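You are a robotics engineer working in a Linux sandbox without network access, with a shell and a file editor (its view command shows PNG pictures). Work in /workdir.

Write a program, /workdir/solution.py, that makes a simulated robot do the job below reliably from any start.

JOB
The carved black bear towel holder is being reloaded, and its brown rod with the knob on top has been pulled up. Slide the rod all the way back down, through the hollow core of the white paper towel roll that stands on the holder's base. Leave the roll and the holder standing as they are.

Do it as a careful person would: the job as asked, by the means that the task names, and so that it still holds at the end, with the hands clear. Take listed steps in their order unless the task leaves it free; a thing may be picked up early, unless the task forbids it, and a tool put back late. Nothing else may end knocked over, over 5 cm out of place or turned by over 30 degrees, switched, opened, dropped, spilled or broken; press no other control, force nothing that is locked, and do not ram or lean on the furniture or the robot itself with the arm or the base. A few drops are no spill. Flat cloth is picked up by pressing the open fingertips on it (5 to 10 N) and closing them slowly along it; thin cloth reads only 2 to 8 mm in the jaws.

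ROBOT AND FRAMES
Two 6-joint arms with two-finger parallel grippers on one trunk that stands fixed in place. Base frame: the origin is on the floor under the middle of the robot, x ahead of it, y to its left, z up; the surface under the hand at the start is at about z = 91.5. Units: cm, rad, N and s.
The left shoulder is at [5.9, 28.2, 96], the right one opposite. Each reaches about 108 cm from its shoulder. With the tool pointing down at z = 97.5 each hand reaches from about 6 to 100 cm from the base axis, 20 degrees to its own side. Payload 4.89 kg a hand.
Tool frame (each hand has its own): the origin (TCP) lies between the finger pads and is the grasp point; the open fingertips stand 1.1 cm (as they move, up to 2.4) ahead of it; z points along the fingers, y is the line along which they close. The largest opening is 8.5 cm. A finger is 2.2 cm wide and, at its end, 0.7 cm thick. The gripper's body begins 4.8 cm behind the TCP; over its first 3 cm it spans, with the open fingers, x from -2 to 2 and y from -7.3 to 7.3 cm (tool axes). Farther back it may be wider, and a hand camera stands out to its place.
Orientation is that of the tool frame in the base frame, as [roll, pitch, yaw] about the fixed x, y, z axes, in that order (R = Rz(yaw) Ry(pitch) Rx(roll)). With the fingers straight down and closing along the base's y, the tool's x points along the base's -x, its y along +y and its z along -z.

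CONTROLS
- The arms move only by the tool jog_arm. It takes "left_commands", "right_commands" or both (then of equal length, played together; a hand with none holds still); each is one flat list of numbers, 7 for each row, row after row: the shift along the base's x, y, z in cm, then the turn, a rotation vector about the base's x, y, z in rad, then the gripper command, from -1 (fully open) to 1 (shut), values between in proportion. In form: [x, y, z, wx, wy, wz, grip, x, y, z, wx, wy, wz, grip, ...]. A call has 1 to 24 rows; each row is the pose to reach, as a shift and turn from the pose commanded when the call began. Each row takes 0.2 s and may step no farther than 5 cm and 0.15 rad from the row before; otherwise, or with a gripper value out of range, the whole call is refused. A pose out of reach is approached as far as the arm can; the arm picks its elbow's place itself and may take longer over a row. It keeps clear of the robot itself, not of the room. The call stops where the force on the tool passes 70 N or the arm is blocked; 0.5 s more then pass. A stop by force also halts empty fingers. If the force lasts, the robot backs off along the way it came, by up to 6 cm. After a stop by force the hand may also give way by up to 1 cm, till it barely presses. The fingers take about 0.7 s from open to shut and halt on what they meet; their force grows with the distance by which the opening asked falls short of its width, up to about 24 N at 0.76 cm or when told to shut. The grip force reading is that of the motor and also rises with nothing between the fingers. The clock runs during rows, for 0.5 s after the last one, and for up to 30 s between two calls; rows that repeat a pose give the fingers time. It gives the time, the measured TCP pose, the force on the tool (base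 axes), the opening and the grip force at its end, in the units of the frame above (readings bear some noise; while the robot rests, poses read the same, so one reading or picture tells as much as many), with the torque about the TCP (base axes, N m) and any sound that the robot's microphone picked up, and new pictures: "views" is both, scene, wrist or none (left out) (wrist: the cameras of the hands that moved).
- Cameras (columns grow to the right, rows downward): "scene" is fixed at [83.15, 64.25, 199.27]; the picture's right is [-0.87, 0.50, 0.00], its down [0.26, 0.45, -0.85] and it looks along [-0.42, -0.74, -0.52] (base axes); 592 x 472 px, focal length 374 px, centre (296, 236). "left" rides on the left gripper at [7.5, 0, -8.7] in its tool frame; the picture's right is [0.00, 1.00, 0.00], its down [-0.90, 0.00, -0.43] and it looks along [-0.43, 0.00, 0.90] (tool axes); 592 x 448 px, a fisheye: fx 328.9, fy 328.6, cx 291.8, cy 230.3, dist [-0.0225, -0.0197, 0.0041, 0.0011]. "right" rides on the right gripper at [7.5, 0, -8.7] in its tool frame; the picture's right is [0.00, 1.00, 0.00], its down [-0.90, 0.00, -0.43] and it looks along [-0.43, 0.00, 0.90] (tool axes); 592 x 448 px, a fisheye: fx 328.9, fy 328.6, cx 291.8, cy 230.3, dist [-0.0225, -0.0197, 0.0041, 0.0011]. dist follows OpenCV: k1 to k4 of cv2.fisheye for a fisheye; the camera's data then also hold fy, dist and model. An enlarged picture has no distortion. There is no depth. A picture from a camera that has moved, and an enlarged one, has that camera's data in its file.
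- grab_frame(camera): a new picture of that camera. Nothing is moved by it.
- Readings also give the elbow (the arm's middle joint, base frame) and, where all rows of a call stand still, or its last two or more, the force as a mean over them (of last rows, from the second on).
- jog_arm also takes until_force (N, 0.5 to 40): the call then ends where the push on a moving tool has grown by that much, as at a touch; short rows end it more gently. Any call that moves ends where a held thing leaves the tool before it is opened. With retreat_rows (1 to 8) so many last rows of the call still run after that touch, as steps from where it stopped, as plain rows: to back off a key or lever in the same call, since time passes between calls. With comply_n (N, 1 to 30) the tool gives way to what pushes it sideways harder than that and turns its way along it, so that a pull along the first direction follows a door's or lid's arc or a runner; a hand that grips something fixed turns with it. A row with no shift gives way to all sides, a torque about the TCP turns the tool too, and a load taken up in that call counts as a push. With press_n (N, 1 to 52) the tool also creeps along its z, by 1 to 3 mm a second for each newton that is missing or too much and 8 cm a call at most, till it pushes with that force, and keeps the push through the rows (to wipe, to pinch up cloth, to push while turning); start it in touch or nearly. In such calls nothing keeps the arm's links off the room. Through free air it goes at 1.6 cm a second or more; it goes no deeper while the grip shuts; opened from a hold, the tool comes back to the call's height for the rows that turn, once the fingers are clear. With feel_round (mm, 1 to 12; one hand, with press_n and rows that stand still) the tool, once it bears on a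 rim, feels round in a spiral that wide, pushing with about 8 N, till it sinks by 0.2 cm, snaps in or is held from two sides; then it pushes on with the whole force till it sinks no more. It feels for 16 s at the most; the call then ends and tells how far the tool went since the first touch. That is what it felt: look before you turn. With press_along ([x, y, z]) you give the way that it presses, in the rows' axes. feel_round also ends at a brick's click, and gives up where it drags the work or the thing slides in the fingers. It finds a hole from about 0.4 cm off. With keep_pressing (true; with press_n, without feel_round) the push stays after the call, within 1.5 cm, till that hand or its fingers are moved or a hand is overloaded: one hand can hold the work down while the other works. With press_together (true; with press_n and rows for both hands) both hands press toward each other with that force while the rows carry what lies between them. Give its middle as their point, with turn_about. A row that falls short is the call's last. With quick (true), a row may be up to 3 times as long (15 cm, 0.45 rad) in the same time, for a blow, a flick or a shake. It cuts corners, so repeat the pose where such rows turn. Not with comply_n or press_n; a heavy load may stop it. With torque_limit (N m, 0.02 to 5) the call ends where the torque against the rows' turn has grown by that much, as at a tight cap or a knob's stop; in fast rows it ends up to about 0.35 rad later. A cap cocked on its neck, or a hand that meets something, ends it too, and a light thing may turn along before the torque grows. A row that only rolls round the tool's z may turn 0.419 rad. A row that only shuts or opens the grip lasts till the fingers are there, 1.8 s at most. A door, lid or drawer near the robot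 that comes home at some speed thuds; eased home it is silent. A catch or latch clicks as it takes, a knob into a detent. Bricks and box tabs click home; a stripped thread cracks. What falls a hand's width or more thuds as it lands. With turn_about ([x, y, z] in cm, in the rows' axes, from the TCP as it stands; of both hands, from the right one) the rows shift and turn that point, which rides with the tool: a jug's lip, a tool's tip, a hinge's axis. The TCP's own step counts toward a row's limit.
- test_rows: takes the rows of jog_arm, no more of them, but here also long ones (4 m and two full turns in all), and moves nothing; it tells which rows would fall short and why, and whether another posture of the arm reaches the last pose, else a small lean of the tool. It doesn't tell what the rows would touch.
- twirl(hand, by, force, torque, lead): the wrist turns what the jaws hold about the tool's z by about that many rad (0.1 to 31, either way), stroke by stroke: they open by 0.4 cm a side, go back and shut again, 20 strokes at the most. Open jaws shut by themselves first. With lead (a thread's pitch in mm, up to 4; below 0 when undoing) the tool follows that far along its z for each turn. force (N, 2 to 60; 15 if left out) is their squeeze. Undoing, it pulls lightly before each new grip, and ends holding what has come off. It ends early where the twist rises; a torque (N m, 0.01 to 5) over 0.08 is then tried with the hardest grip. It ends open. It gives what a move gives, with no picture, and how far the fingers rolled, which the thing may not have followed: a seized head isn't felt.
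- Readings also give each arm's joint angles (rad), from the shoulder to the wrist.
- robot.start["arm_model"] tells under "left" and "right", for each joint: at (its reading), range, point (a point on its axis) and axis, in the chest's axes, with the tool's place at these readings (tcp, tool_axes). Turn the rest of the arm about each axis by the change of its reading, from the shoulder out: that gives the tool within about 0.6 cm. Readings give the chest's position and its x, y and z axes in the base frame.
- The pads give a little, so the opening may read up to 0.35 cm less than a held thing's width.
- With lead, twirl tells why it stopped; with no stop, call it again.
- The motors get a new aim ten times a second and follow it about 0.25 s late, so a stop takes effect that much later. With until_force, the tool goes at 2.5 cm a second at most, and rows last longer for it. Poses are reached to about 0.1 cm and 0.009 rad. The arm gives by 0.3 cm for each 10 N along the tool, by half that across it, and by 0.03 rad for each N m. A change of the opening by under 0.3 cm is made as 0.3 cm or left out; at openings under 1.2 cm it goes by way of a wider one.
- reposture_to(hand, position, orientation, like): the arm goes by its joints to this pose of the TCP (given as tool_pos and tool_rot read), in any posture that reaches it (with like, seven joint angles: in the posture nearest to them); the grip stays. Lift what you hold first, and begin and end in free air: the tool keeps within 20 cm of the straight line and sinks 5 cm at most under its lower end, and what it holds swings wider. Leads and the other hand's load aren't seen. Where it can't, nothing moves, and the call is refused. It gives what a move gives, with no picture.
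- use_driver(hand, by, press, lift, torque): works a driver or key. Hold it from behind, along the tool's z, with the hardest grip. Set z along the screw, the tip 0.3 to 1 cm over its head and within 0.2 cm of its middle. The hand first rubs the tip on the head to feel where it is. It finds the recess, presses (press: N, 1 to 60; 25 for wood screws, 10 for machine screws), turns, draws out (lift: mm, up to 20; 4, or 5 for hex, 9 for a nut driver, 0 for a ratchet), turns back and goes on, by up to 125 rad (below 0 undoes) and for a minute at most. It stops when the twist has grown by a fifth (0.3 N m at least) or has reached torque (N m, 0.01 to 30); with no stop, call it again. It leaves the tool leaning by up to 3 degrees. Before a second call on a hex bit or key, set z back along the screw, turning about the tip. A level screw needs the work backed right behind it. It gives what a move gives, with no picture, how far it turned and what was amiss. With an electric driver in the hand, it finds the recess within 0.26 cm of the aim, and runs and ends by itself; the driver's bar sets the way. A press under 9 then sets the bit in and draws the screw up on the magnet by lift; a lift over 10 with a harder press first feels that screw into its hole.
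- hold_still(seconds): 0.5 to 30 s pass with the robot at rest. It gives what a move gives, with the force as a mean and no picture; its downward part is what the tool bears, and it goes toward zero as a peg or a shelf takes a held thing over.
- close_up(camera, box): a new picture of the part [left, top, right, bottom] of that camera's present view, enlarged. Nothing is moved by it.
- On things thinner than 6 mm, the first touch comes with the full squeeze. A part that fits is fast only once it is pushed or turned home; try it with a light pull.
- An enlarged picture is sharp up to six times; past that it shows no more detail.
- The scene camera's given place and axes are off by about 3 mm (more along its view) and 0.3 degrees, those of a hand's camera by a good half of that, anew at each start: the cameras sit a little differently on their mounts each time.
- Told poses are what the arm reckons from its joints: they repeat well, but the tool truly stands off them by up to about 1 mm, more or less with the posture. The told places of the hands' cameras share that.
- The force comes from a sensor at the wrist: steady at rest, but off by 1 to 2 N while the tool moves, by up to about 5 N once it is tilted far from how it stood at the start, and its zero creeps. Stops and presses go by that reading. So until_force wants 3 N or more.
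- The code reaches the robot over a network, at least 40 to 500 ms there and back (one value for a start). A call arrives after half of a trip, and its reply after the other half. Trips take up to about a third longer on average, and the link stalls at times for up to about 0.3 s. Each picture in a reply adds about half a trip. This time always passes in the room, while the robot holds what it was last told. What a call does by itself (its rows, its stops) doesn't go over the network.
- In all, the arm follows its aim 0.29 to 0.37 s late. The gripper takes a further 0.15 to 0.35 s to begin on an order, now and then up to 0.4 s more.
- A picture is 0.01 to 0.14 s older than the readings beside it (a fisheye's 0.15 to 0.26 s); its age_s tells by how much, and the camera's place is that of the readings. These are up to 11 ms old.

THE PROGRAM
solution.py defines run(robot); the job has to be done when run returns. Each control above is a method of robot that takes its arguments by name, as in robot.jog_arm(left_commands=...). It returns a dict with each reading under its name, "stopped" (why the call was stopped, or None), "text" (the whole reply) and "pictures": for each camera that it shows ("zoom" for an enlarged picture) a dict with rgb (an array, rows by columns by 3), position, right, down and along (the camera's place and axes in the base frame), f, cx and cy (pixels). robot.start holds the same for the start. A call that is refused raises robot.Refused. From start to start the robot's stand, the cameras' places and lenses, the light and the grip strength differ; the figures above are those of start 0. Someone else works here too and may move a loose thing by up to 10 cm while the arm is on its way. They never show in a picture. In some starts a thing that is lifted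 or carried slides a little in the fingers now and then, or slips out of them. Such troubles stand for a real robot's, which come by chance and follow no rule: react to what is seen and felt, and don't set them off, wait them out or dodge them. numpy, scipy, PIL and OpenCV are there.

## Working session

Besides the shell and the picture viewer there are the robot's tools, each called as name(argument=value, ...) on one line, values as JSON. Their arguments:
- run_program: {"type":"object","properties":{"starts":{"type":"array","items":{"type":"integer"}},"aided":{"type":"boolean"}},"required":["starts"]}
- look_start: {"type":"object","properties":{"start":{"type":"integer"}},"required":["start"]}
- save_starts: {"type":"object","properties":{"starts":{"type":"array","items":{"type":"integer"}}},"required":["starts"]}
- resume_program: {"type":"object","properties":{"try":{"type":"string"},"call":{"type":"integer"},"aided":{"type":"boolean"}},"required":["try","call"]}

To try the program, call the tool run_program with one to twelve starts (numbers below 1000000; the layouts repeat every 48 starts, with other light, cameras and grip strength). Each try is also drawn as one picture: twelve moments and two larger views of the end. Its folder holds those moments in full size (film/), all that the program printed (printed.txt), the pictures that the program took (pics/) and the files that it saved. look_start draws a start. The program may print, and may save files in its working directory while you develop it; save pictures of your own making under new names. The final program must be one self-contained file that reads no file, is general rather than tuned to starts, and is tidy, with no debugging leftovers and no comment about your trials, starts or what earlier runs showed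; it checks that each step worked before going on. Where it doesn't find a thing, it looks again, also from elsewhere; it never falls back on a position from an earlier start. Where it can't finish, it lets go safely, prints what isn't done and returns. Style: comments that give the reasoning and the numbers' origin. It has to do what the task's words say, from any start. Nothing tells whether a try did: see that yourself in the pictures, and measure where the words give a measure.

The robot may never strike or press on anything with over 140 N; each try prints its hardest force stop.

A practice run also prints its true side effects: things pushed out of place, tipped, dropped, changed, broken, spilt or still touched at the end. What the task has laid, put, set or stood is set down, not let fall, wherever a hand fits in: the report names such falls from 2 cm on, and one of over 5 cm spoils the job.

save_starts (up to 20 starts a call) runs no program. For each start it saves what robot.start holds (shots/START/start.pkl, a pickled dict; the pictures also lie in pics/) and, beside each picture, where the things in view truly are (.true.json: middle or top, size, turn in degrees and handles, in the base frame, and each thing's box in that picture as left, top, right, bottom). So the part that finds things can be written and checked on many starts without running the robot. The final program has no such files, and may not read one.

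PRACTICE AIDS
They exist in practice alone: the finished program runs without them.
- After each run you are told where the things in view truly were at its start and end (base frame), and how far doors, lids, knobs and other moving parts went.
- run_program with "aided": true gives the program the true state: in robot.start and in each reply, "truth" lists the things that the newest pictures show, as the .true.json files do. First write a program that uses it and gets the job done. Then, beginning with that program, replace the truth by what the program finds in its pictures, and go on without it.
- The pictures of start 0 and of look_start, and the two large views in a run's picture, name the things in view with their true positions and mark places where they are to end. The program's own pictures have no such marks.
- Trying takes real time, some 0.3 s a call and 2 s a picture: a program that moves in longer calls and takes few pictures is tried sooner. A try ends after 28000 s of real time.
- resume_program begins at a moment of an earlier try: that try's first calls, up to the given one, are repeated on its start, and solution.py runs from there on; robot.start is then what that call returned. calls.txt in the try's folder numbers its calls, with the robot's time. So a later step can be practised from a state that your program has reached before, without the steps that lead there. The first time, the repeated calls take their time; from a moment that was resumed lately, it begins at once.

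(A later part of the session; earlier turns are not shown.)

run_program(starts=[0,1,2,4,5,6,7,8,9,10,11,12], aided=true)

```text
start 0: the program ran to its end; ended at 56 s after 19 calls; force stops 0; side effects: none; picture: runs/007_start0/film.png
truly, at the start (base frame, cm): towel holder rod middle [56.5, -2.8, 149.0], slid to 30.91 (shut 0.0, open 31.0); paper towel roll middle [51.7, -4.0, 107.4], turned -90.0 degrees; carved bear towel holder middle [61.2, -4.0, 120.6], turned -90.0 degrees; wooden match middle [71.4, -33.3, 97.7], turned 153.0 degrees; wooden match middle [71.4, -34.7, 97.7], turned -153.0 degrees; wooden match middle [72.5, -35.4, 97.7], turned -90.0 degrees; wooden match middle [73.6, -33.3, 97.7], turned 27.0 degrees; ice cream scoop middle [75.5, 25.5, 98.5], turned -90.0 degrees; wooden match middle [73.6, -34.7, 97.7], turned -27.0 degrees; glass baking dish middle [75.5, 25.5, 99.5], turned -90.0 degrees; match holder middle [72.5, -34.0, 95.6], turned -90.0 degrees; small matchbox middle [71.5, -44.3, 96.7], turned -90.0 degrees; dish rack middle [78.5, 30.5, 99.3], turned -90.0 degrees; large matchbox middle [70.5, -44.5, 93.9], turned -90.0 degrees; whistling kettle lid middle [85.0, -27.5, 105.0], turned -82.0 degrees; large matchbox tray middle [70.5, -44.5, 93.3], slid to 0.0 (shut 0.0, open 7.7)
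truly, at the end (base frame, cm): towel holder rod middle [56.5, -2.8, 118.1], slid to -0.0 (shut 0.0, open 31.0); paper towel roll middle [56.0, -2.9, 107.4], turned -93.0 degrees; carved bear towel holder middle [61.2, -4.0, 120.6], turned -90.0 degrees
truly, parts that move: towel holder rod slides from 0 (shut) to 310 (open) mm: 309.1 at the start, -0 to 309.1 on the way, -0 at the end; large matchbox tray slides from 0 (shut) to 77 (open) mm: 0 at the start, 0 to 0 on the way, 0 at the end; cup cabinet left door turns from 0 (shut) to 105 (open) degrees: 0 at the start, 0 to 0 on the way, 0 at the end; small matchbox tray slides from 0 (shut) to 38 (open) mm: 0 at the start, 0 to 0 on the way, 0 at the end; dishwasher start button slides from 0 (shut) to 2 (open) mm: -0 at the start, -0 to -0 on the way, -0 at the end; dishwasher cancel button slides from 0 (shut) to 2 (open) mm: -0 at the start, -0 to -0 on the way, -0 at the end; dishwasher heated dry button slides from 0 (shut) to 2 (open) mm: -0 at the start, -0 to -0 on the way, -0 at the end; dishwasher rinse button slides from 0 (shut) to 2 (open) mm: -0 at the start, -0 to -0 on the way, -0 at the end
.1, -2.9, 107.4], -93.0, 0, None), 'carved bear towel holder': ([61.2, -4.0, 120.6], -90.0, 0, None)}
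move {'right': ([41.56, -21.5, 112.04], [-0.6, 1.3, -0.7], [0.155, -0.583, 0.0, 2.342, 2.457, 1.515, -0.066], 6.03)} None 21.2
move {'left': ([42.01, 29.02, 142.98], [-2.3, 1.2, 0.3], [-0.611, -0.398, 0.0, 1.276, 0.778, 0.738, -1.705], 8.53), 'right': ([42.09, -29.07, 143.0], [-1.0, 2.7, 1.2], [-0.613, -0.4, 0.0, 1.279, 0.785, 0.737, -1.696], 8.53)} None 24.1
low1 {'towel holder rod': ([56.5, -2.8, 149.0], None, None, 30.9), 'paper towel roll': ([56.1, -2.9, 107.4], -93.0, 0, None), 'carved bear towel holder': ([61.2, -4.0, 120.6], -90.0, 0, None)}
move {'left': ([47.02, 0.61, 167.99], [-2.1, 0.6, -0.3], [0.703, 0.031, 0.0, 1.019, 2.623, 1.923, 0.005], 8.53)} None 27.6
pregrasp {'towel holder rod': ([56.5, -2.8, 149.0], None, None, 30.9), 'paper towel roll': ([56.1, -2.9, 107.4], -93.0, 0, None), 'carved bear towel holder': ([61.2, -4.0, 120.6], -90.0, 0, None)}
move {'left': ([56.6, -2.78, 168.05], [-2.7, 0.4, 0.1], [0.623, 0.257, 0.0, 0.749, 2.574, 1.845, -0.002], 8.53)} None 29.7
move {'left': ([56.58, -2.79, 161.94], [1.2, 1.5, 1.6], [0.623, 0.173, 0.0, 1.031, 2.775, 1.845, -0.003], 3.92)} None 35.5
move {'left': ([56.5, -2.77, 140.03], [1.7, 1.7, 1.2], [0.625, 0.131, 0.0, 1.649, 3.351, 1.847, 0.003], 3.92)} None 45.2
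move {'left': ([56.48, -2.77, 137.12], [-0.2, 3.1, 0.9], [0.625, 0.148, 0.0, 1.709, 3.435, 1.847, 0.005], 3.92)} stopped in row 5 (left hand): the force on the tool changed by as much as was asked; the commanded pose now lies on the row's line, as far along as the tool got 47.7
move {'left': ([46.99, 0.58, 137.13], [-1.9, 0.7, -0.3], [0.705, -0.051, 0.0, 1.915, 3.438, 1.927, -0.003], 6.44)} None 51.6
released {'towel holder rod': ([56.5, -2.8, 118.1], None, None, -0.0), 'paper towel roll': ([56.0, -2.9, 107.4], -93.0, 0, None), 'carved bear towel holder': ([61.2, -4.0, 120.6], -90.0, 0, None)}
move {'left': ([41.97, 20.03, 144.99], [-2.0, 0.7, 0.3], [-0.281, -0.682, 0.0, 1.843, 2.208, 0.749, -0.398], 8.53)} None 53.8
move {'left': ([42.06, 28.92, 143.01], [-2.0, 0.9, 0.1], [-0.609, -0.401, 0.0, 1.283, 0.789, 0.735, -1.698], 8.53), 'right': ([42.0, -29.02, 143.02], [-1.1, 2.7, 0.9], [-0.613, -0.398, 0.0, 1.274, 0.773, 0.738, -1.71], 8.53)} None 56.0
low2 {'towel holder rod': ([56.5, -2.8, 118.1], None, None, -0.0), 'paper towel roll': ([56.0, -2.9, 107.4], -93.0, 0, None), 'carved bear towel holder': ([61.2, -4.0, 120.6], -90.0, 0, None)}

start 1: the program ran to its end; ended at 62 s after 19 calls; force stops 0; side effects: none; picture: runs/007_start1/film.png
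truly, at the start (base frame, cm): towel holder rod middle [61.5, 2.2, 149.0], slid to 30.91 (shut 0.0, open 31.0); paper towel roll middle [56.7, 1.0, 107.4], turned -90.0 degrees; carved bear towel holder middle [66.2, 1.0, 120.6], turned -90.0 degrees; wooden match middle [78.6, -28.3, 97.7], turned 27.0 degrees; wooden match middle [78.6, -29.7, 97.7], turned -27.0 degrees; small matchbox middle [76.5, -39.3, 96.7], turned -90.0 degrees; small matchbox tray middle [76.5, -39.3, 96.5], slid to 0.0 (shut 0.0, open 3.8); glass baking dish middle [80.5, 30.5, 99.5], turned -90.0 degrees; ice cream scoop middle [80.5, 30.5, 98.5], turned -90.0 degrees; match holder middle [77.5, -29.0, 95.6], turned -90.0 degrees; large matchbox middle [75.5, -39.5, 93.9], turned -90.0 degrees; large matchbox tray middle [75.5, -39.5, 93.3], slid to 0.0 (shut 0.0, open 7.7); iron dish middle [75.5, -39.5, 92.2], turned -90.0 degrees; dish rack middle [83.5, 35.5, 99.3], turned -90.0 degrees; whistling kettle lid middle [90.0, -22.5, 105.0], turned -82.0 degrees
truly, at the end (base frame, cm): towel holder rod middle [61.5, 2.2, 118.1], slid to -0.0 (shut 0.0, open 31.0); paper towel roll middle [61.1, 2.2, 107.4], turned -93.0 degrees
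truly, parts that move: towel holder rod slides from 0 (shut) to 310 (open) mm: 309.1 at the start, -0 to 309.1 on the way, -0 at the end; small matchbox tray slides from 0 (shut) to 38 (open) mm: 0 at the start, 0 to 0 on the way, 0 at the end; large matchbox tray slides from 0 (shut) to 77 (open) mm: 0 at the start, 0 to 0 on the way, 0 at the end; cup cabinet left door turns from 0 (shut) to 105 (open) degrees: 0 at the start, 0 to 0 on the way, 0 at the end; dish cabinet left drawer slides from 0 (shut) to 424 (open) mm: 0 at the start, 0 to 0 on the way, 0 at the end; dishwasher start button slides from 0 (shut) to 2 (open) mm: -0 at the start, -0 to -0 on the way, -0 at the end; dishwasher cancel button slides from 0 (shut) to 2 (open) mm: -0 at the start, -0 to -0 on the way, -0 at the end; dishwasher heated dry button slides from 0 (shut) to 2 (open) mm: -0 at the start, -0 to -0 on the way, -0 at the end
61.1, 2.2, 107.4], -93.0, 0, None), 'carved bear towel holder': ([66.2, 1.0, 120.6], -90.0, 0, None)}
move {'right': ([46.61, -16.51, 112.03], [0.0, 1.8, -2.2], [0.291, -0.342, 0.0, 2.217, 2.562, 1.597, 0.04], 6.05)} None 23.8
move {'left': ([42.02, 28.96, 143.0], [-3.0, -4.2, -4.5], [-0.611, -0.396, 0.0, 1.276, 0.775, 0.735, -1.709], 8.51), 'right': ([42.01, -29.06, 143.01], [-0.6, 1.2, -4.0], [-0.618, -0.403, 0.0, 1.283, 0.78, 0.731, -1.705], 8.51)} None 27.1
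low1 {'towel holder rod': ([61.5, 2.2, 149.0], None, None, 30.9), 'paper towel roll': ([61.1, 2.2, 107.4], -93.0, 0, None), 'carved bear towel holder': ([66.2, 1.0, 120.6], -90.0, 0, None)}
move {'left': ([52.13, 5.63, 167.97], [-7.5, -4.0, -6.2], [0.499, -0.002, 0.0, 1.047, 2.613, 1.719, 0.0], 8.51)} None 30.8
pregrasp {'towel holder rod': ([61.5, 2.2, 149.0], None, None, 30.9), 'paper towel roll': ([61.1, 2.2, 107.4], -93.0, 0, None), 'carved bear towel holder': ([66.2, 1.0, 120.6], -90.0, 0, None)}
move {'left': ([61.47, 2.28, 168.11], [-7.1, -4.3, -6.2], [0.466, 0.243, 0.0, 0.764, 2.573, 1.686, 0.0], 8.51)} None 33.1
move {'left': ([61.47, 2.22, 162.03], [-9.5, -3.5, -4.5], [0.469, 0.162, 0.0, 1.044, 2.782, 1.693, -0.002], 3.96)} None 39.4
move {'left': ([61.43, 2.23, 140.01], [-10.7, -4.3, -4.3], [0.468, 0.12, 0.0, 1.662, 3.358, 1.693, -0.002], 3.96)} None 49.2
move {'left': ([61.42, 2.26, 137.15], [-7.1, -3.4, -3.6], [0.464, 0.134, 0.0, 1.721, 3.426, 1.682, 0.005], 3.96)} stopped in row 5 (left hand): the force on the tool changed by as much as was asked; the commanded pose now lies on the row's line, as far along as the tool got 51.8
move {'left': ([52.22, 5.55, 137.1], [-7.1, -4.2, -6.3], [0.497, -0.082, 0.0, 1.944, 3.435, 1.714, 0.002], 6.44)} None 56.1
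released {'towel holder rod': ([61.5, 2.2, 118.1], None, None, -0.0), 'paper towel roll': ([61.1, 2.2, 107.4], -93.0, 0, None), 'carved bear towel holder': ([66.2, 1.0, 120.6], -90.0, 0, None)}
move {'left': ([41.95, 20.01, 145.01], [-5.0, -4.5, -6.0], [-0.278, -0.682, 0.0, 1.847, 2.218, 0.756, -0.391], 8.51)} None 58.4
move {'left': ([42.04, 29.05, 142.98], [-3.1, -4.9, -4.3], [-0.611, -0.394, 0.0, 1.274, 0.777, 0.74, -1.709], 8.51), 'right': ([42.0, -28.96, 142.98], [-0.6, 1.6, -3.4], [-0.616, -0.405, 0.0, 1.285, 0.782, 0.731, -1.703], 8.51)} None 60.9
low2 {'towel holder rod': ([61.5, 2.2, 118.1], None, None, -0.0), 'paper towel roll': ([61.1, 2.2, 107.4], -93.0, 0, None), 'carved bear towel holder': ([66.2, 1.0, 120.6], -90.0, 0, None)}

start 2: the program ran to its end; ended at 58 s after 19 calls; force stops 0; side effects: none; picture: runs/007_start2/film.png
truly, at the start (base frame, cm): towel holder rod middle [61.5, -2.8, 149.0], slid to 30.91 (shut 0.0, open 31.0); paper towel roll middle [56.7, -4.0, 107.4], turned -90.0 degrees; carved bear towel holder middle [66.2, -4.0, 120.6], turned -90.0 degrees; wooden match middle [78.6, -33.3, 97.7], turned 27.0 degrees; wooden match middle [78.6, -34.7, 97.7], turned -27.0 degrees; ice cream scoop middle [80.5, 25.5, 98.5], turned -90.0 degrees; glass baking dish middle [80.5, 25.5, 99.5], turned -90.0 degrees; match holder middle [77.5, -34.0, 95.6], turned -90.0 degrees; small matchbox middle [76.5, -44.3, 96.7], turned -90.0 degrees; large matchbox middle [75.5, -44.5, 93.9], turned -90.0 degrees; large matchbox tray middle [75.5, -44.5, 93.3], slid to 0.0 (shut 0.0, open 7.7); dish rack middle [83.5, 30.5, 99.3], turned -90.0 degrees; iron dish middle [75.5, -44.5, 92.2], turned -90.0 degrees;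 whistling kettle lid middle [90.0, -27.5, 105.0], turned -82.0 degrees; utensil cup middle [85.0, 46.0, 101.7], turned -90.0 degrees; whistling kettle middle [89.8, -26.2, 102.3], turned -82.0 degrees
truly, at the end (base frame, cm): towel holder rod middle [61.5, -2.8, 118.1], slid to -0.0 (shut 0.0, open 31.0); paper towel roll middle [61.1, -2.9, 107.4], turned -93.0 degrees; carved bear towel holder middle [66.2, -4.0, 120.6], turned -90.0 degrees
truly, parts that move: towel holder rod slides from 0 (shut) to 310 (open) mm: 309.1 at the start, -0 to 309.1 on the way, -0 at the end; large matchbox tray slides from 0 (shut) to 77 (open) mm: 0 at the start, 0 to 0 on the way, 0 at the end; cup cabinet left door turns from 0 (shut) to 105 (open) degrees: 0 at the start, 0 to 0 on the way, 0 at the end; small matchbox tray slides from 0 (shut) to 38 (open) mm: 0 at the start, 0 to 0 on the way, 0 at the end; dishwasher start button slides from 0 (shut) to 2 (open) mm: -0 at the start, -0 to -0 on the way, -0 at the end; dishwasher cancel button slides from 0 (shut) to 2 (open) mm: -0 at the start, -0 to -0 on the way, -0 at the end; dishwasher heated dry button slides from 0 (shut) to 2 (open) mm: -0 at the start, -0 to -0 on the way, -0 at the end; dishwasher rinse button slides from 0 (shut) to 2 (open) mm: -0 at the start, -0 to -0 on the way, -0 at the end
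 ([61.1, -2.9, 107.4], -93.0, 0, None), 'carved bear towel holder': ([66.2, -4.0, 120.6], -90.0, 0, None)}
move {'right': ([46.63, -21.49, 111.98], [3.0, 0.5, -2.4], [0.124, -0.44, 0.0, 2.276, 2.529, 1.491, -0.094], 6.0)} None 21.5
move {'left': ([41.97, 29.04, 142.98], [-0.5, 0.5, 1.3], [-0.609, -0.396, 0.0, 1.274, 0.778, 0.744, -1.707], 8.52), 'right': ([42.03, -28.97, 143.03], [1.6, -0.6, 0.3], [-0.611, -0.4, 0.0, 1.279, 0.782, 0.735, -1.703], 8.52)} None 24.5
low1 {'towel holder rod': ([61.5, -2.8, 149.0], None, None, 30.9), 'paper towel roll': ([61.1, -2.9, 107.4], -93.0, 0, None), 'carved bear towel holder': ([66.2, -4.0, 120.6], -90.0, 0, None)}
move {'left': ([52.04, 0.53, 167.98], [1.1, -3.1, -2.3], [0.621, 0.103, 0.0, 0.944, 2.623, 1.845, -0.002], 8.52)} None 28.1
pregrasp {'towel holder rod': ([61.5, -2.8, 149.0], None, None, 30.9), 'paper towel roll': ([61.1, -2.9, 107.4], -93.0, 0, None), 'carved bear towel holder': ([66.2, -4.0, 120.6], -90.0, 0, None)}
move {'left': ([61.6, -2.72, 168.03], [1.0, -3.0, -1.9], [0.56, 0.358, 0.0, 0.613, 2.545, 1.784, -0.002], 8.52)} None 30.5
move {'left': ([61.52, -2.75, 161.97], [1.4, -2.3, -0.6], [0.562, 0.26, 0.0, 0.922, 2.752, 1.782, 0.0], 3.96)} None 36.5
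move {'left': ([61.49, -2.8, 140.01], [-0.5, -1.8, -1.9], [0.562, 0.206, 0.0, 1.559, 3.334, 1.782, 0.0], 3.96)} None 46.2
move {'left': ([61.49, -2.79, 137.15], [0.8, -2.3, 0.4], [0.562, 0.223, 0.0, 1.616, 3.414, 1.782, -0.002], 3.96)} stopped in row 5 (left hand): the force on the tool changed by as much as was asked; the commanded pose now lies on the row's line, as far along as the tool got 48.7
move {'left': ([52.12, 0.57, 137.16], [0.9, -3.1, -2.0], [0.623, 0.019, 0.0, 1.843, 3.431, 1.85, 0.0], 6.44)} None 52.7
released {'towel holder rod': ([61.5, -2.8, 118.1], None, None, -0.0), 'paper towel roll': ([61.1, -2.9, 107.4], -93.0, 0, None), 'carved bear towel holder': ([66.2, -4.0, 120.6], -90.0, 0, None)}
move {'left': ([41.98, 19.99, 144.97], [-0.3, -1.3, 0.0], [-0.279, -0.681, 0.0, 1.843, 2.206, 0.752, -0.394], 8.52)} None 55.0
move {'left': ([42.04, 29.01, 142.97], [-0.9, -0.1, 1.4], [-0.611, -0.401, 0.0, 1.283, 0.787, 0.737, -1.698], 8.52), 'right': ([41.99, -29.06, 143.02], [1.0, 0.4, 0.6], [-0.616, -0.4, 0.0, 1.276, 0.775, 0.737, -1.71], 8.52)} None 57.3
low2 {'towel holder rod': ([61.5, -2.8, 118.1], None, None, -0.0), 'paper towel roll': ([61.1, -2.9, 107.4], -93.0, 0, None), 'carved bear towel holder': ([66.2, -4.0, 120.6], -90.0, 0, None)}

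start 4: the program ran to its end; ended at 53 s after 19 calls; force stops 0; side effects: none; picture: runs/007_start4/film.png
truly, at the start (base frame, cm): towel holder rod middle [56.5, 2.2, 149.0], slid to 30.91 (shut 0.0, open 31.0); paper towel roll middle [51.7, 1.0, 107.4], turned -90.0 degrees; carved bear towel holder middle [61.2, 1.0, 120.6], turned -90.0 degrees; wooden match middle [72.5, -27.6, 97.7], turned 90.0 degrees; wooden match middle [72.5, -30.4, 97.7], turned -90.0 degrees; wooden match middle [73.6, -28.3, 97.7], turned 27.0 degrees; wooden match middle [73.6, -29.7, 97.7], turned -27.0 degrees; glass baking dish middle [75.5, 30.5, 99.5], turned -90.0 degrees; ice cream scoop middle [75.5, 30.5, 98.5], turned -90.0 degrees; small matchbox middle [71.5, -39.3, 96.7], turned -90.0 degrees; small matchbox tray middle [71.5, -39.3, 96.5], slid to 0.0 (shut 0.0, open 3.8); match holder middle [72.5, -29.0, 95.6], turned -90.0 degrees; large matchbox middle [70.5, -39.5, 93.9], turned -90.0 degrees; large matchbox tray middle [70.5, -39.5, 93.3], slid to 0.0 (shut 0.0, open 7.7); iron dish middle [70.5, -39.5, 92.2], turned -90.0 degrees; dish rack middle [78.5, 35.5, 99.3], turned -90.0 degrees
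truly, at the end (base frame, cm): towel holder rod middle [56.5, 2.2, 118.1], slid to -0.0 (shut 0.0, open 31.0); paper towel roll middle [56.0, 2.1, 107.4], turned -94.0 degrees; carved bear towel holder middle [61.2, 1.0, 120.6], turned -90.0 degrees; cup cabinet left door middle [68.2, -37.0, 177.7], turned to 0.0 degrees (shut 0.0, open 105.0)
truly, parts that move: towel holder rod slides from 0 (shut) to 310 (open) mm: 309.1 at the start, -0 to 309.1 on the way, -0 at the end; small matchbox tray slides from 0 (shut) to 38 (open) mm: 0 at the start, 0 to 0 on the way, 0 at the end; large matchbox tray slides from 0 (shut) to 77 (open) mm: 0 at the start, 0 to 0 on the way, 0 at the end; cup cabinet left door turns from 0 (shut) to 105 (open) degrees: 0 at the start, 0 to 0 on the way, 0 at the end; dish cabinet left drawer slides from 0 (shut) to 424 (open) mm: 0 at the start, 0 to 0 on the way, 0 at the end; dishwasher start button slides from 0 (shut) to 2 (open) mm: -0 at the start, -0 to -0 on the way, -0 at the end; dishwasher cancel button slides from 0 (shut) to 2 (open) mm: -0 at the start, -0 to -0 on the way, -0 at the end; dishwasher heated dry button slides from 0 (shut) to 2 (open) mm: -0 at the start, -0 to -0 on the way, -0 at the end
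), 'paper towel roll': ([56.1, 2.1, 107.4], -94.0, 0, None), 'carved bear towel holder': ([61.2, 1.0, 120.6], -90.0, 0, None)}
move {'right': ([41.59, -16.54, 111.94], [2.4, -1.0, 0.6], [0.347, -0.461, 0.0, 2.29, 2.527, 1.635, 0.079], 6.04)} None 20.0
move {'left': ([41.98, 29.05, 142.98], [0.0, 0.2, -0.5], [-0.613, -0.4, 0.0, 1.278, 0.782, 0.74, -1.702], 8.53), 'right': ([42.06, -29.02, 143.06], [1.1, 0.0, 0.9], [-0.609, -0.398, 0.0, 1.276, 0.784, 0.738, -1.696], 8.53)} None 23.0
low1 {'towel holder rod': ([56.5, 2.2, 149.0], None, None, 30.9), 'paper towel roll': ([56.1, 2.1, 107.4], -94.0, 0, None), 'carved bear towel holder': ([61.2, 1.0, 120.6], -90.0, 0, None)}
move {'left': ([47.12, 5.59, 167.95], [-0.1, 0.3, -2.7], [0.585, -0.073, 0.0, 1.122, 2.62, 1.81, 0.005], 8.53)} None 26.0
pregrasp {'towel holder rod': ([56.5, 2.2, 149.0], None, None, 30.9), 'paper towel roll': ([56.1, 2.1, 107.4], -94.0, 0, None), 'carved bear towel holder': ([61.2, 1.0, 120.6], -90.0, 0, None)}
move {'left': ([56.46, 2.23, 168.12], [-0.7, 0.6, -2.5], [0.522, 0.141, 0.0, 0.892, 2.604, 1.74, -0.003], 8.53)} None 27.8
move {'left': ([56.47, 2.19, 161.96], [0.8, 1.6, -0.9], [0.522, 0.07, 0.0, 1.148, 2.791, 1.74, -0.003], 3.92)} None 33.7
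move {'left': ([56.5, 2.18, 140.05], [0.4, 1.3, -1.6], [0.525, 0.037, 0.0, 1.751, 3.358, 1.751, 0.0], 3.92)} None 43.2
move {'left': ([56.5, 2.19, 137.15], [-0.6, 1.2, -1.1], [0.525, 0.054, 0.0, 1.808, 3.435, 1.751, 0.003], 3.92)} stopped in row 5 (left hand): the force on the tool changed by as much as was asked; the commanded pose now lies on the row's line, as far along as the tool got 45.5
move {'left': ([47.14, 5.61, 137.13], [0.2, 1.0, -2.4], [0.583, -0.161, 0.0, 2.012, 3.421, 1.808, 0.003], 6.4)} None 49.0
released {'towel holder rod': ([56.5, 2.2, 118.1], None, None, -0.0), 'paper towel roll': ([56.0, 2.1, 107.4], -94.0, 0, None), 'carved bear towel holder': ([61.2, 1.0, 120.6], -90.0, 0, None)}
move {'left': ([41.99, 19.93, 145.0], [0.1, 1.0, -2.1], [-0.274, -0.681, 0.0, 1.847, 2.224, 0.757, -0.391], 8.53)} None 50.8
move {'left': ([42.02, 29.06, 143.05], [0.5, 0.3, -0.7], [-0.611, -0.396, 0.0, 1.272, 0.78, 0.742, -1.693], 8.53), 'right': ([42.05, -29.01, 143.05], [1.3, -0.6, 0.8], [-0.609, -0.398, 0.0, 1.276, 0.784, 0.74, -1.696], 8.53)} None 53.0
low2 {'towel holder rod': ([56.5, 2.2, 118.1], None, None, -0.0), 'paper towel roll': ([56.0, 2.1, 107.4], -94.0, 0, None), 'carved bear towel holder': ([61.2, 1.0, 120.6], -90.0, 0, None)}

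start 5: the program ran to its end; ended at 53 s after 19 calls; force stops 0; side effects: none; picture: runs/007_start5/film.png
truly, at the start (base frame, cm): towel holder rod middle [56.5, -2.8, 149.0], slid to 30.91 (shut 0.0, open 31.0); paper towel roll middle [51.7, -4.0, 107.4], turned -90.0 degrees; carved bear towel holder middle [61.2, -4.0, 120.6], turned -90.0 degrees; wooden match middle [71.4, -33.3, 97.7], turned 153.0 degrees; wooden match middle [71.4, -34.7, 97.7], turned -153.0 degrees; wooden match middle [72.5, -32.6, 97.7], turned 90.0 degrees; wooden match middle [72.5, -35.4, 97.7], turned -90.0 degrees; wooden match middle [73.6, -33.3, 97.7], turned 27.0 degrees; ice cream scoop middle [75.5, 25.5, 98.5], turned -90.0 degrees; wooden match middle [73.6, -34.7, 97.7], turned -27.0 degrees; glass baking dish middle [75.5, 25.5, 99.5], turned -90.0 degrees; match holder middle [72.5, -34.0, 95.6], turned -90.0 degrees; small matchbox middle [71.5, -44.3, 96.7], turned -90.0 degrees; dish rack middle [78.5, 30.5, 99.3], turned -90.0 degrees; large matchbox middle [70.5, -44.5, 93.9], turned -90.0 degrees; whistling kettle lid middle [85.0, -27.5, 105.0], turned -82.0 degrees
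truly, at the end (base frame, cm): towel holder rod middle [56.5, -2.8, 118.1], slid to -0.0 (shut 0.0, open 31.0); paper towel roll middle [56.1, -2.8, 107.4], turned -94.0 degrees; carved bear towel holder middle [61.2, -4.0, 120.6], turned -90.0 degrees
truly, parts that move: towel holder rod slides from 0 (shut) to 310 (open) mm: 309.1 at the start, -0 to 309.1 on the way, -0 at the end; cup cabinet left door turns from 0 (shut) to 105 (open) degrees: 0 at the start, 0 to 0 on the way, 0 at the end; small matchbox tray slides from 0 (shut) to 38 (open) mm: 0 at the start, 0 to 0 on the way, 0 at the end; large matchbox tray slides from 0 (shut) to 77 (open) mm: 0 at the start, 0 to 0 on the way, 0 at the end; dishwasher start button slides from 0 (shut) to 2 (open) mm: -0 at the start, -0 to -0 on the way, -0 at the end; dishwasher cancel button slides from 0 (shut) to 2 (open) mm: -0 at the start, -0 to -0 on the way, -0 at the end; dishwasher heated dry button slides from 0 (shut) to 2 (open) mm: -0 at the start, -0 to -0 on the way, -0 at the end; dishwasher rinse button slides from 0 (shut) to 2 (open) mm: -0 at the start, -0 to -0 on the way, -0 at the end
oll': ([56.1, -2.8, 107.4], -94.0, 0, None), 'carved bear towel holder': ([61.2, -4.0, 120.6], -90.0, 0, None)}
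move {'right': ([41.59, -21.47, 111.99], [-0.7, -0.3, -1.0], [0.15, -0.581, 0.0, 2.342, 2.456, 1.506, -0.073], 6.05)} None 19.9
move {'left': ([42.02, 28.99, 142.99], [-0.3, -0.4, 0.2], [-0.611, -0.394, 0.0, 1.272, 0.77, 0.738, -1.712], 8.51), 'right': ([42.05, -29.08, 143.03], [-2.1, 0.8, -1.7], [-0.613, -0.401, 0.0, 1.279, 0.789, 0.738, -1.696], 8.51)} None 22.7
low1 {'towel holder rod': ([56.5, -2.8, 149.0], None, None, 30.9), 'paper towel roll': ([56.1, -2.8, 107.4], -94.0, 0, None), 'carved bear towel holder': ([61.2, -4.0, 120.6], -90.0, 0, None)}
move {'left': ([47.05, 0.62, 167.92], [-0.8, 0.3, 0.5], [0.705, 0.033, 0.0, 1.016, 2.618, 1.93, 0.0], 8.51)} None 25.9
pregrasp {'towel holder rod': ([56.5, -2.8, 149.0], None, None, 30.9), 'paper towel roll': ([56.1, -2.8, 107.4], -94.0, 0, None), 'carved bear towel holder': ([61.2, -4.0, 120.6], -90.0, 0, None)}
move {'left': ([56.54, -2.82, 168.08], [-1.8, 0.2, 0.3], [0.627, 0.258, 0.0, 0.745, 2.571, 1.852, 0.0], 8.51)} None 27.9
move {'left': ([56.51, -2.8, 162.02], [-1.1, -0.3, 2.1], [0.625, 0.175, 0.0, 1.028, 2.772, 1.848, 0.002], 3.9)} None 32.7
move {'left': ([56.52, -2.8, 139.97], [1.9, -2.5, 1.4], [0.621, 0.129, 0.0, 1.651, 3.355, 1.84, 0.0], 3.9)} None 42.2
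move {'left': ([56.52, -2.8, 137.15], [0.2, -0.3, 1.2], [0.62, 0.145, 0.0, 1.709, 3.426, 1.834, 0.002], 3.9)} stopped in row 4 (left hand): the force on the tool changed by as much as was asked; the commanded pose now lies on the row's line, as far along as the tool got 44.4
move {'left': ([47.09, 0.66, 137.12], [-0.1, 0.8, -0.1], [0.703, -0.052, 0.0, 1.913, 3.426, 1.925, 0.002], 6.43)} None 48.2
released {'towel holder rod': ([56.5, -2.8, 118.1], None, None, -0.0), 'paper towel roll': ([56.1, -2.8, 107.4], -94.0, 0, None), 'carved bear towel holder': ([61.2, -4.0, 120.6], -90.0, 0, None)}
move {'left': ([41.97, 19.97, 145.04], [0.1, -0.1, 0.1], [-0.274, -0.682, 0.0, 1.845, 2.22, 0.761, -0.394], 8.51)} None 50.2
move {'left': ([42.04, 28.99, 143.04], [0.2, -0.3, 0.4], [-0.609, -0.398, 0.0, 1.276, 0.784, 0.74, -1.698], 8.51), 'right': ([41.96, -28.98, 143.05], [-2.4, 0.8, -1.6], [-0.613, -0.4, 0.0, 1.276, 0.777, 0.738, -1.709], 8.51)} None 52.4
low2 {'towel holder rod': ([56.5, -2.8, 118.1], None, None, -0.0), 'paper towel roll': ([56.1, -2.8, 107.4], -94.0, 0, None), 'carved bear towel holder': ([61.2, -4.0, 120.6], -90.0, 0, None)}

start 6: the program ran to its end; ended at 59 s after 19 calls; force stops 0; side effects: none; picture: runs/007_start6/film.png
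truly, at the start (base frame, cm): towel holder rod middle [61.5, 2.2, 149.0], slid to 30.91 (shut 0.0, open 31.0); paper towel roll middle [56.7, 1.0, 107.4], turned -90.0 degrees; carved bear towel holder middle [66.2, 1.0, 120.6], turned -90.0 degrees; wooden match middle [78.6, -28.3, 97.7], turned 27.0 degrees; wooden match middle [78.6, -29.7, 97.7], turned -27.0 degrees; small matchbox middle [76.5, -39.3, 96.7], turned -90.0 degrees; small matchbox tray middle [76.5, -39.3, 96.5], slid to 0.0 (shut 0.0, open 3.8); glass baking dish middle [80.5, 30.5, 99.5], turned -90.0 degrees; ice cream scoop middle [80.5, 30.5, 98.5], turned -90.0 degrees; match holder middle [77.5, -29.0, 95.6], turned -90.0 degrees; large matchbox middle [75.5, -39.5, 93.9], turned -90.0 degrees; large matchbox tray middle [75.5, -39.5, 93.3], slid to 0.0 (shut 0.0, open 7.7); iron dish middle [75.5, -39.5, 92.2], turned -90.0 degrees; dish rack middle [83.5, 35.5, 99.3], turned -90.0 degrees; whistling kettle lid middle [90.0, -22.5, 105.0], turned -82.0 degrees
truly, at the end (base frame, cm): towel holder rod middle [61.5, 2.2, 118.1], slid to -0.0 (shut 0.0, open 31.0); paper towel roll middle [61.1, 2.1, 107.4], turned -94.0 degrees
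truly, parts that move: towel holder rod slides from 0 (shut) to 310 (open) mm: 309.1 at the start, -0 to 309.1 on the way, -0 at the end; small matchbox tray slides from 0 (shut) to 38 (open) mm: 0 at the start, 0 to 0 on the way, 0 at the end; large matchbox tray slides from 0 (shut) to 77 (open) mm: 0 at the start, 0 to 0 on the way, 0 at the end; cup cabinet left door turns from 0 (shut) to 105 (open) degrees: 0 at the start, 0 to 0 on the way, 0 at the end; dishwasher start button slides from 0 (shut) to 2 (open) mm: -0 at the start, -0 to -0 on the way, -0 at the end; dishwasher cancel button slides from 0 (shut) to 2 (open) mm: -0 at the start, -0 to -0 on the way, -0 at the end; dishwasher heated dry button slides from 0 (shut) to 2 (open) mm: -0 at the start, -0 to -0 on the way, -0 at the end; dishwasher rinse button slides from 0 (shut) to 2 (open) mm: -0 at the start, -0 to -0 on the way, -0 at the end
), 'paper towel roll': ([61.1, 2.1, 107.4], -94.0, 0, None), 'carved bear towel holder': ([66.2, 1.0, 120.6], -90.0, 0, None)}
move {'right': ([46.68, -16.49, 111.96], [-1.3, 2.9, 1.7], [0.293, -0.342, 0.0, 2.224, 2.581, 1.6, 0.033], 6.04)} None 22.7
move {'left': ([41.98, 29.0, 142.97], [0.6, 0.0, -0.7], [-0.613, -0.4, 0.0, 1.278, 0.778, 0.738, -1.705], 8.51), 'right': ([41.98, -28.98, 143.02], [-1.2, 2.6, -0.1], [-0.614, -0.401, 0.0, 1.279, 0.775, 0.733, -1.71], 8.51)} None 25.9
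low1 {'towel holder rod': ([61.5, 2.2, 149.0], None, None, 30.9), 'paper towel roll': ([61.1, 2.1, 107.4], -94.0, 0, None), 'carved bear towel holder': ([66.2, 1.0, 120.6], -90.0, 0, None)}
move {'left': ([52.14, 5.61, 168.05], [-0.8, 0.4, 0.1], [0.503, 0.002, 0.0, 1.047, 2.618, 1.728, 0.005], 8.51)} None 29.4
pregrasp {'towel holder rod': ([61.5, 2.2, 149.0], None, None, 30.9), 'paper towel roll': ([61.1, 2.1, 107.4], -94.0, 0, None), 'carved bear towel holder': ([66.2, 1.0, 120.6], -90.0, 0, None)}
move {'left': ([61.48, 2.24, 167.98], [-1.1, 0.9, 0.6], [0.464, 0.239, 0.0, 0.775, 2.587, 1.682, -0.002], 8.51)} None 31.7
move {'left': ([61.47, 2.22, 162.02], [-0.8, -0.1, 2.3], [0.464, 0.161, 0.0, 1.045, 2.779, 1.682, -0.003], 3.95)} None 37.3
move {'left': ([61.47, 2.18, 140.07], [-3.5, -0.9, 2.1], [0.468, 0.119, 0.0, 1.658, 3.346, 1.691, 0.0], 3.95)} None 47.0
move {'left': ([61.47, 2.18, 137.08], [-1.2, 0.1, 2.2], [0.469, 0.138, 0.0, 1.717, 3.426, 1.693, 0.0], 3.95)} stopped in row 5 (left hand): the force on the tool changed by as much as was asked; the commanded pose now lies on the row's line, as far along as the tool got 49.6
move {'left': ([52.15, 5.61, 137.1], [-0.6, 0.7, 0.4], [0.501, -0.082, 0.0, 1.944, 3.431, 1.724, 0.0], 6.42)} None 53.7
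released {'towel holder rod': ([61.5, 2.2, 118.1], None, None, -0.0), 'paper towel roll': ([61.1, 2.1, 107.4], -94.0, 0, None), 'carved bear towel holder': ([66.2, 1.0, 120.6], -90.0, 0, None)}
move {'left': ([41.96, 20.05, 144.98], [0.8, 0.3, 0.1], [-0.284, -0.682, 0.0, 1.845, 2.206, 0.744, -0.394], 8.51)} None 55.9
move {'left': ([42.06, 28.92, 143.01], [0.9, -0.1, -0.4], [-0.604, -0.396, 0.0, 1.274, 0.787, 0.742, -1.696], 8.51), 'right': ([42.0, -29.02, 143.0], [-2.0, 3.6, 0.1], [-0.616, -0.4, 0.0, 1.279, 0.773, 0.733, -1.712], 8.51)} None 58.3
low2 {'towel holder rod': ([61.5, 2.2, 118.1], None, None, -0.0), 'paper towel roll': ([61.1, 2.1, 107.4], -94.0, 0, None), 'carved bear towel holder': ([66.2, 1.0, 120.6], -90.0, 0, None)}

start 7: the program ran to its end; ended at 58 s after 19 calls; force stops 0; side effects: none; picture: runs/007_start7/film.png
truly, at the start (base frame, cm): towel holder rod middle [61.5, -2.8, 149.0], slid to 30.91 (shut 0.0, open 31.0); paper towel roll middle [56.7, -4.0, 107.4], turned -90.0 degrees; carved bear towel holder middle [66.2, -4.0, 120.6], turned -90.0 degrees; wooden match middle [78.6, -33.3, 97.7], turned 27.0 degrees; wooden match middle [78.6, -34.7, 97.7], turned -27.0 degrees; ice cream scoop middle [80.5, 25.5, 98.5], turned -90.0 degrees; glass baking dish middle [80.5, 25.5, 99.5], turned -90.0 degrees; match holder middle [77.5, -34.0, 95.6], turned -90.0 degrees; small matchbox middle [76.5, -44.3, 96.7], turned -90.0 degrees; large matchbox middle [75.5, -44.5, 93.9], turned -90.0 degrees; large matchbox tray middle [75.5, -44.5, 93.3], slid to 0.0 (shut 0.0, open 7.7); dish rack middle [83.5, 30.5, 99.3], turned -90.0 degrees; iron dish middle [75.5, -44.5, 92.2], turned -90.0 degrees; whistling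 kettle lid middle [90.0, -27.5, 105.0], turned -82.0 degrees; utensil cup middle [85.0, 46.0, 101.7], turned -90.0 degrees; whistling kettle middle [89.8, -26.2, 102.3], turned -82.0 degrees
truly, at the end (base frame, cm): towel holder rod middle [61.5, -2.8, 118.1], slid to -0.0 (shut 0.0, open 31.0); paper towel roll middle [61.1, -2.9, 107.4], turned -94.0 degrees; carved bear towel holder middle [66.2, -4.0, 120.6], turned -90.0 degrees
truly, parts that move: towel holder rod slides from 0 (shut) to 310 (open) mm: 309.1 at the start, -0 to 309.1 on the way, -0 at the end; large matchbox tray slides from 0 (shut) to 77 (open) mm: 0 at the start, 0 to 0 on the way, 0 at the end; cup cabinet left door turns from 0 (shut) to 105 (open) degrees: 0 at the start, 0 to 0 on the way, 0 at the end; small matchbox tray slides from 0 (shut) to 38 (open) mm: 0 at the start, 0 to 0 on the way, 0 at the end; dish cabinet left drawer slides from 0 (shut) to 424 (open) mm: 0 at the start, 0 to 0 on the way, 0 at the end; dishwasher start button slides from 0 (shut) to 2 (open) mm: -0 at the start, -0 to -0 on the way, -0 at the end; dishwasher cancel button slides from 0 (shut) to 2 (open) mm: -0 at the start, -0 to -0 on the way, -0 at the end; dishwasher heated dry button slides from 0 (shut) to 2 (open) mm: -0 at the start, -0 to -0 on the way, -0 at the end
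 ([61.1, -2.9, 107.4], -94.0, 0, None), 'carved bear towel holder': ([66.2, -4.0, 120.6], -90.0, 0, None)}
move {'right': ([46.63, -21.5, 112.0], [0.6, -0.7, -0.7], [0.124, -0.442, 0.0, 2.281, 2.541, 1.491, -0.096], 6.05)} None 22.3
move {'left': ([41.99, 28.96, 143.0], [0.0, 0.3, -1.6], [-0.609, -0.401, 0.0, 1.279, 0.787, 0.738, -1.7], 8.53), 'right': ([41.99, -29.0, 142.95], [0.2, -0.5, -0.7], [-0.613, -0.401, 0.0, 1.281, 0.785, 0.737, -1.7], 8.53)} None 25.4
low1 {'towel holder rod': ([61.5, -2.8, 149.0], None, None, 30.9), 'paper towel roll': ([61.1, -2.9, 107.4], -94.0, 0, None), 'carved bear towel holder': ([66.2, -4.0, 120.6], -90.0, 0, None)}
move {'left': ([52.05, 0.66, 167.99], [-0.7, 0.6, -2.4], [0.62, 0.101, 0.0, 0.942, 2.613, 1.841, 0.003], 8.53)} None 29.1
pregrasp {'towel holder rod': ([61.5, -2.8, 149.0], None, None, 30.9), 'paper towel roll': ([61.1, -2.9, 107.4], -94.0, 0, None), 'carved bear towel holder': ([66.2, -4.0, 120.6], -90.0, 0, None)}
move {'left': ([61.52, -2.77, 168.04], [-0.3, 0.4, -1.7], [0.564, 0.36, 0.0, 0.607, 2.536, 1.785, 0.003], 8.53)} None 31.5
move {'left': ([61.54, -2.79, 162.08], [0.5, 0.7, -0.5], [0.562, 0.262, 0.0, 0.916, 2.749, 1.785, 0.003], 3.93)} None 36.5
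move {'left': ([61.5, -2.79, 139.97], [0.9, 1.0, -1.3], [0.564, 0.208, 0.0, 1.559, 3.337, 1.785, 0.003], 3.97)} None 46.2
move {'left': ([61.51, -2.78, 137.08], [0.9, 0.2, -0.8], [0.562, 0.225, 0.0, 1.618, 3.417, 1.784, -0.002], 3.93)} stopped in row 4 (left hand): the force on the tool changed by as much as was asked; the commanded pose now lies on the row's line, as far along as the tool got 48.7
move {'left': ([52.04, 0.6, 137.09], [-0.3, 0.3, -2.1], [0.62, 0.016, 0.0, 1.848, 3.433, 1.84, -0.005], 6.45)} None 53.1
released {'towel holder rod': ([61.5, -2.8, 118.1], None, None, -0.0), 'paper towel roll': ([61.1, -2.9, 107.4], -94.0, 0, None), 'carved bear towel holder': ([66.2, -4.0, 120.6], -90.0, 0, None)}
move {'left': ([41.96, 19.95, 145.03], [0.4, 0.4, -2.0], [-0.279, -0.681, 0.0, 1.841, 2.204, 0.752, -0.396], 8.53)} None 55.5
move {'left': ([42.12, 29.01, 142.95], [0.1, 0.7, -1.8], [-0.613, -0.4, 0.0, 1.281, 0.784, 0.733, -1.703], 8.53), 'right': ([42.02, -28.99, 143.01], [0.5, -0.8, -0.7], [-0.611, -0.401, 0.0, 1.279, 0.785, 0.737, -1.698], 8.53)} None 57.8
low2 {'towel holder rod': ([61.5, -2.8, 118.1], None, None, -0.0), 'paper towel roll': ([61.1, -2.9, 107.4], -94.0, 0, None), 'carved bear towel holder': ([66.2, -4.0, 120.6], -90.0, 0, None)}

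start 8: the program ran to its end; ended at 59 s after 19 calls; force stops 0; side effects: none; picture: runs/007_start8/film.png
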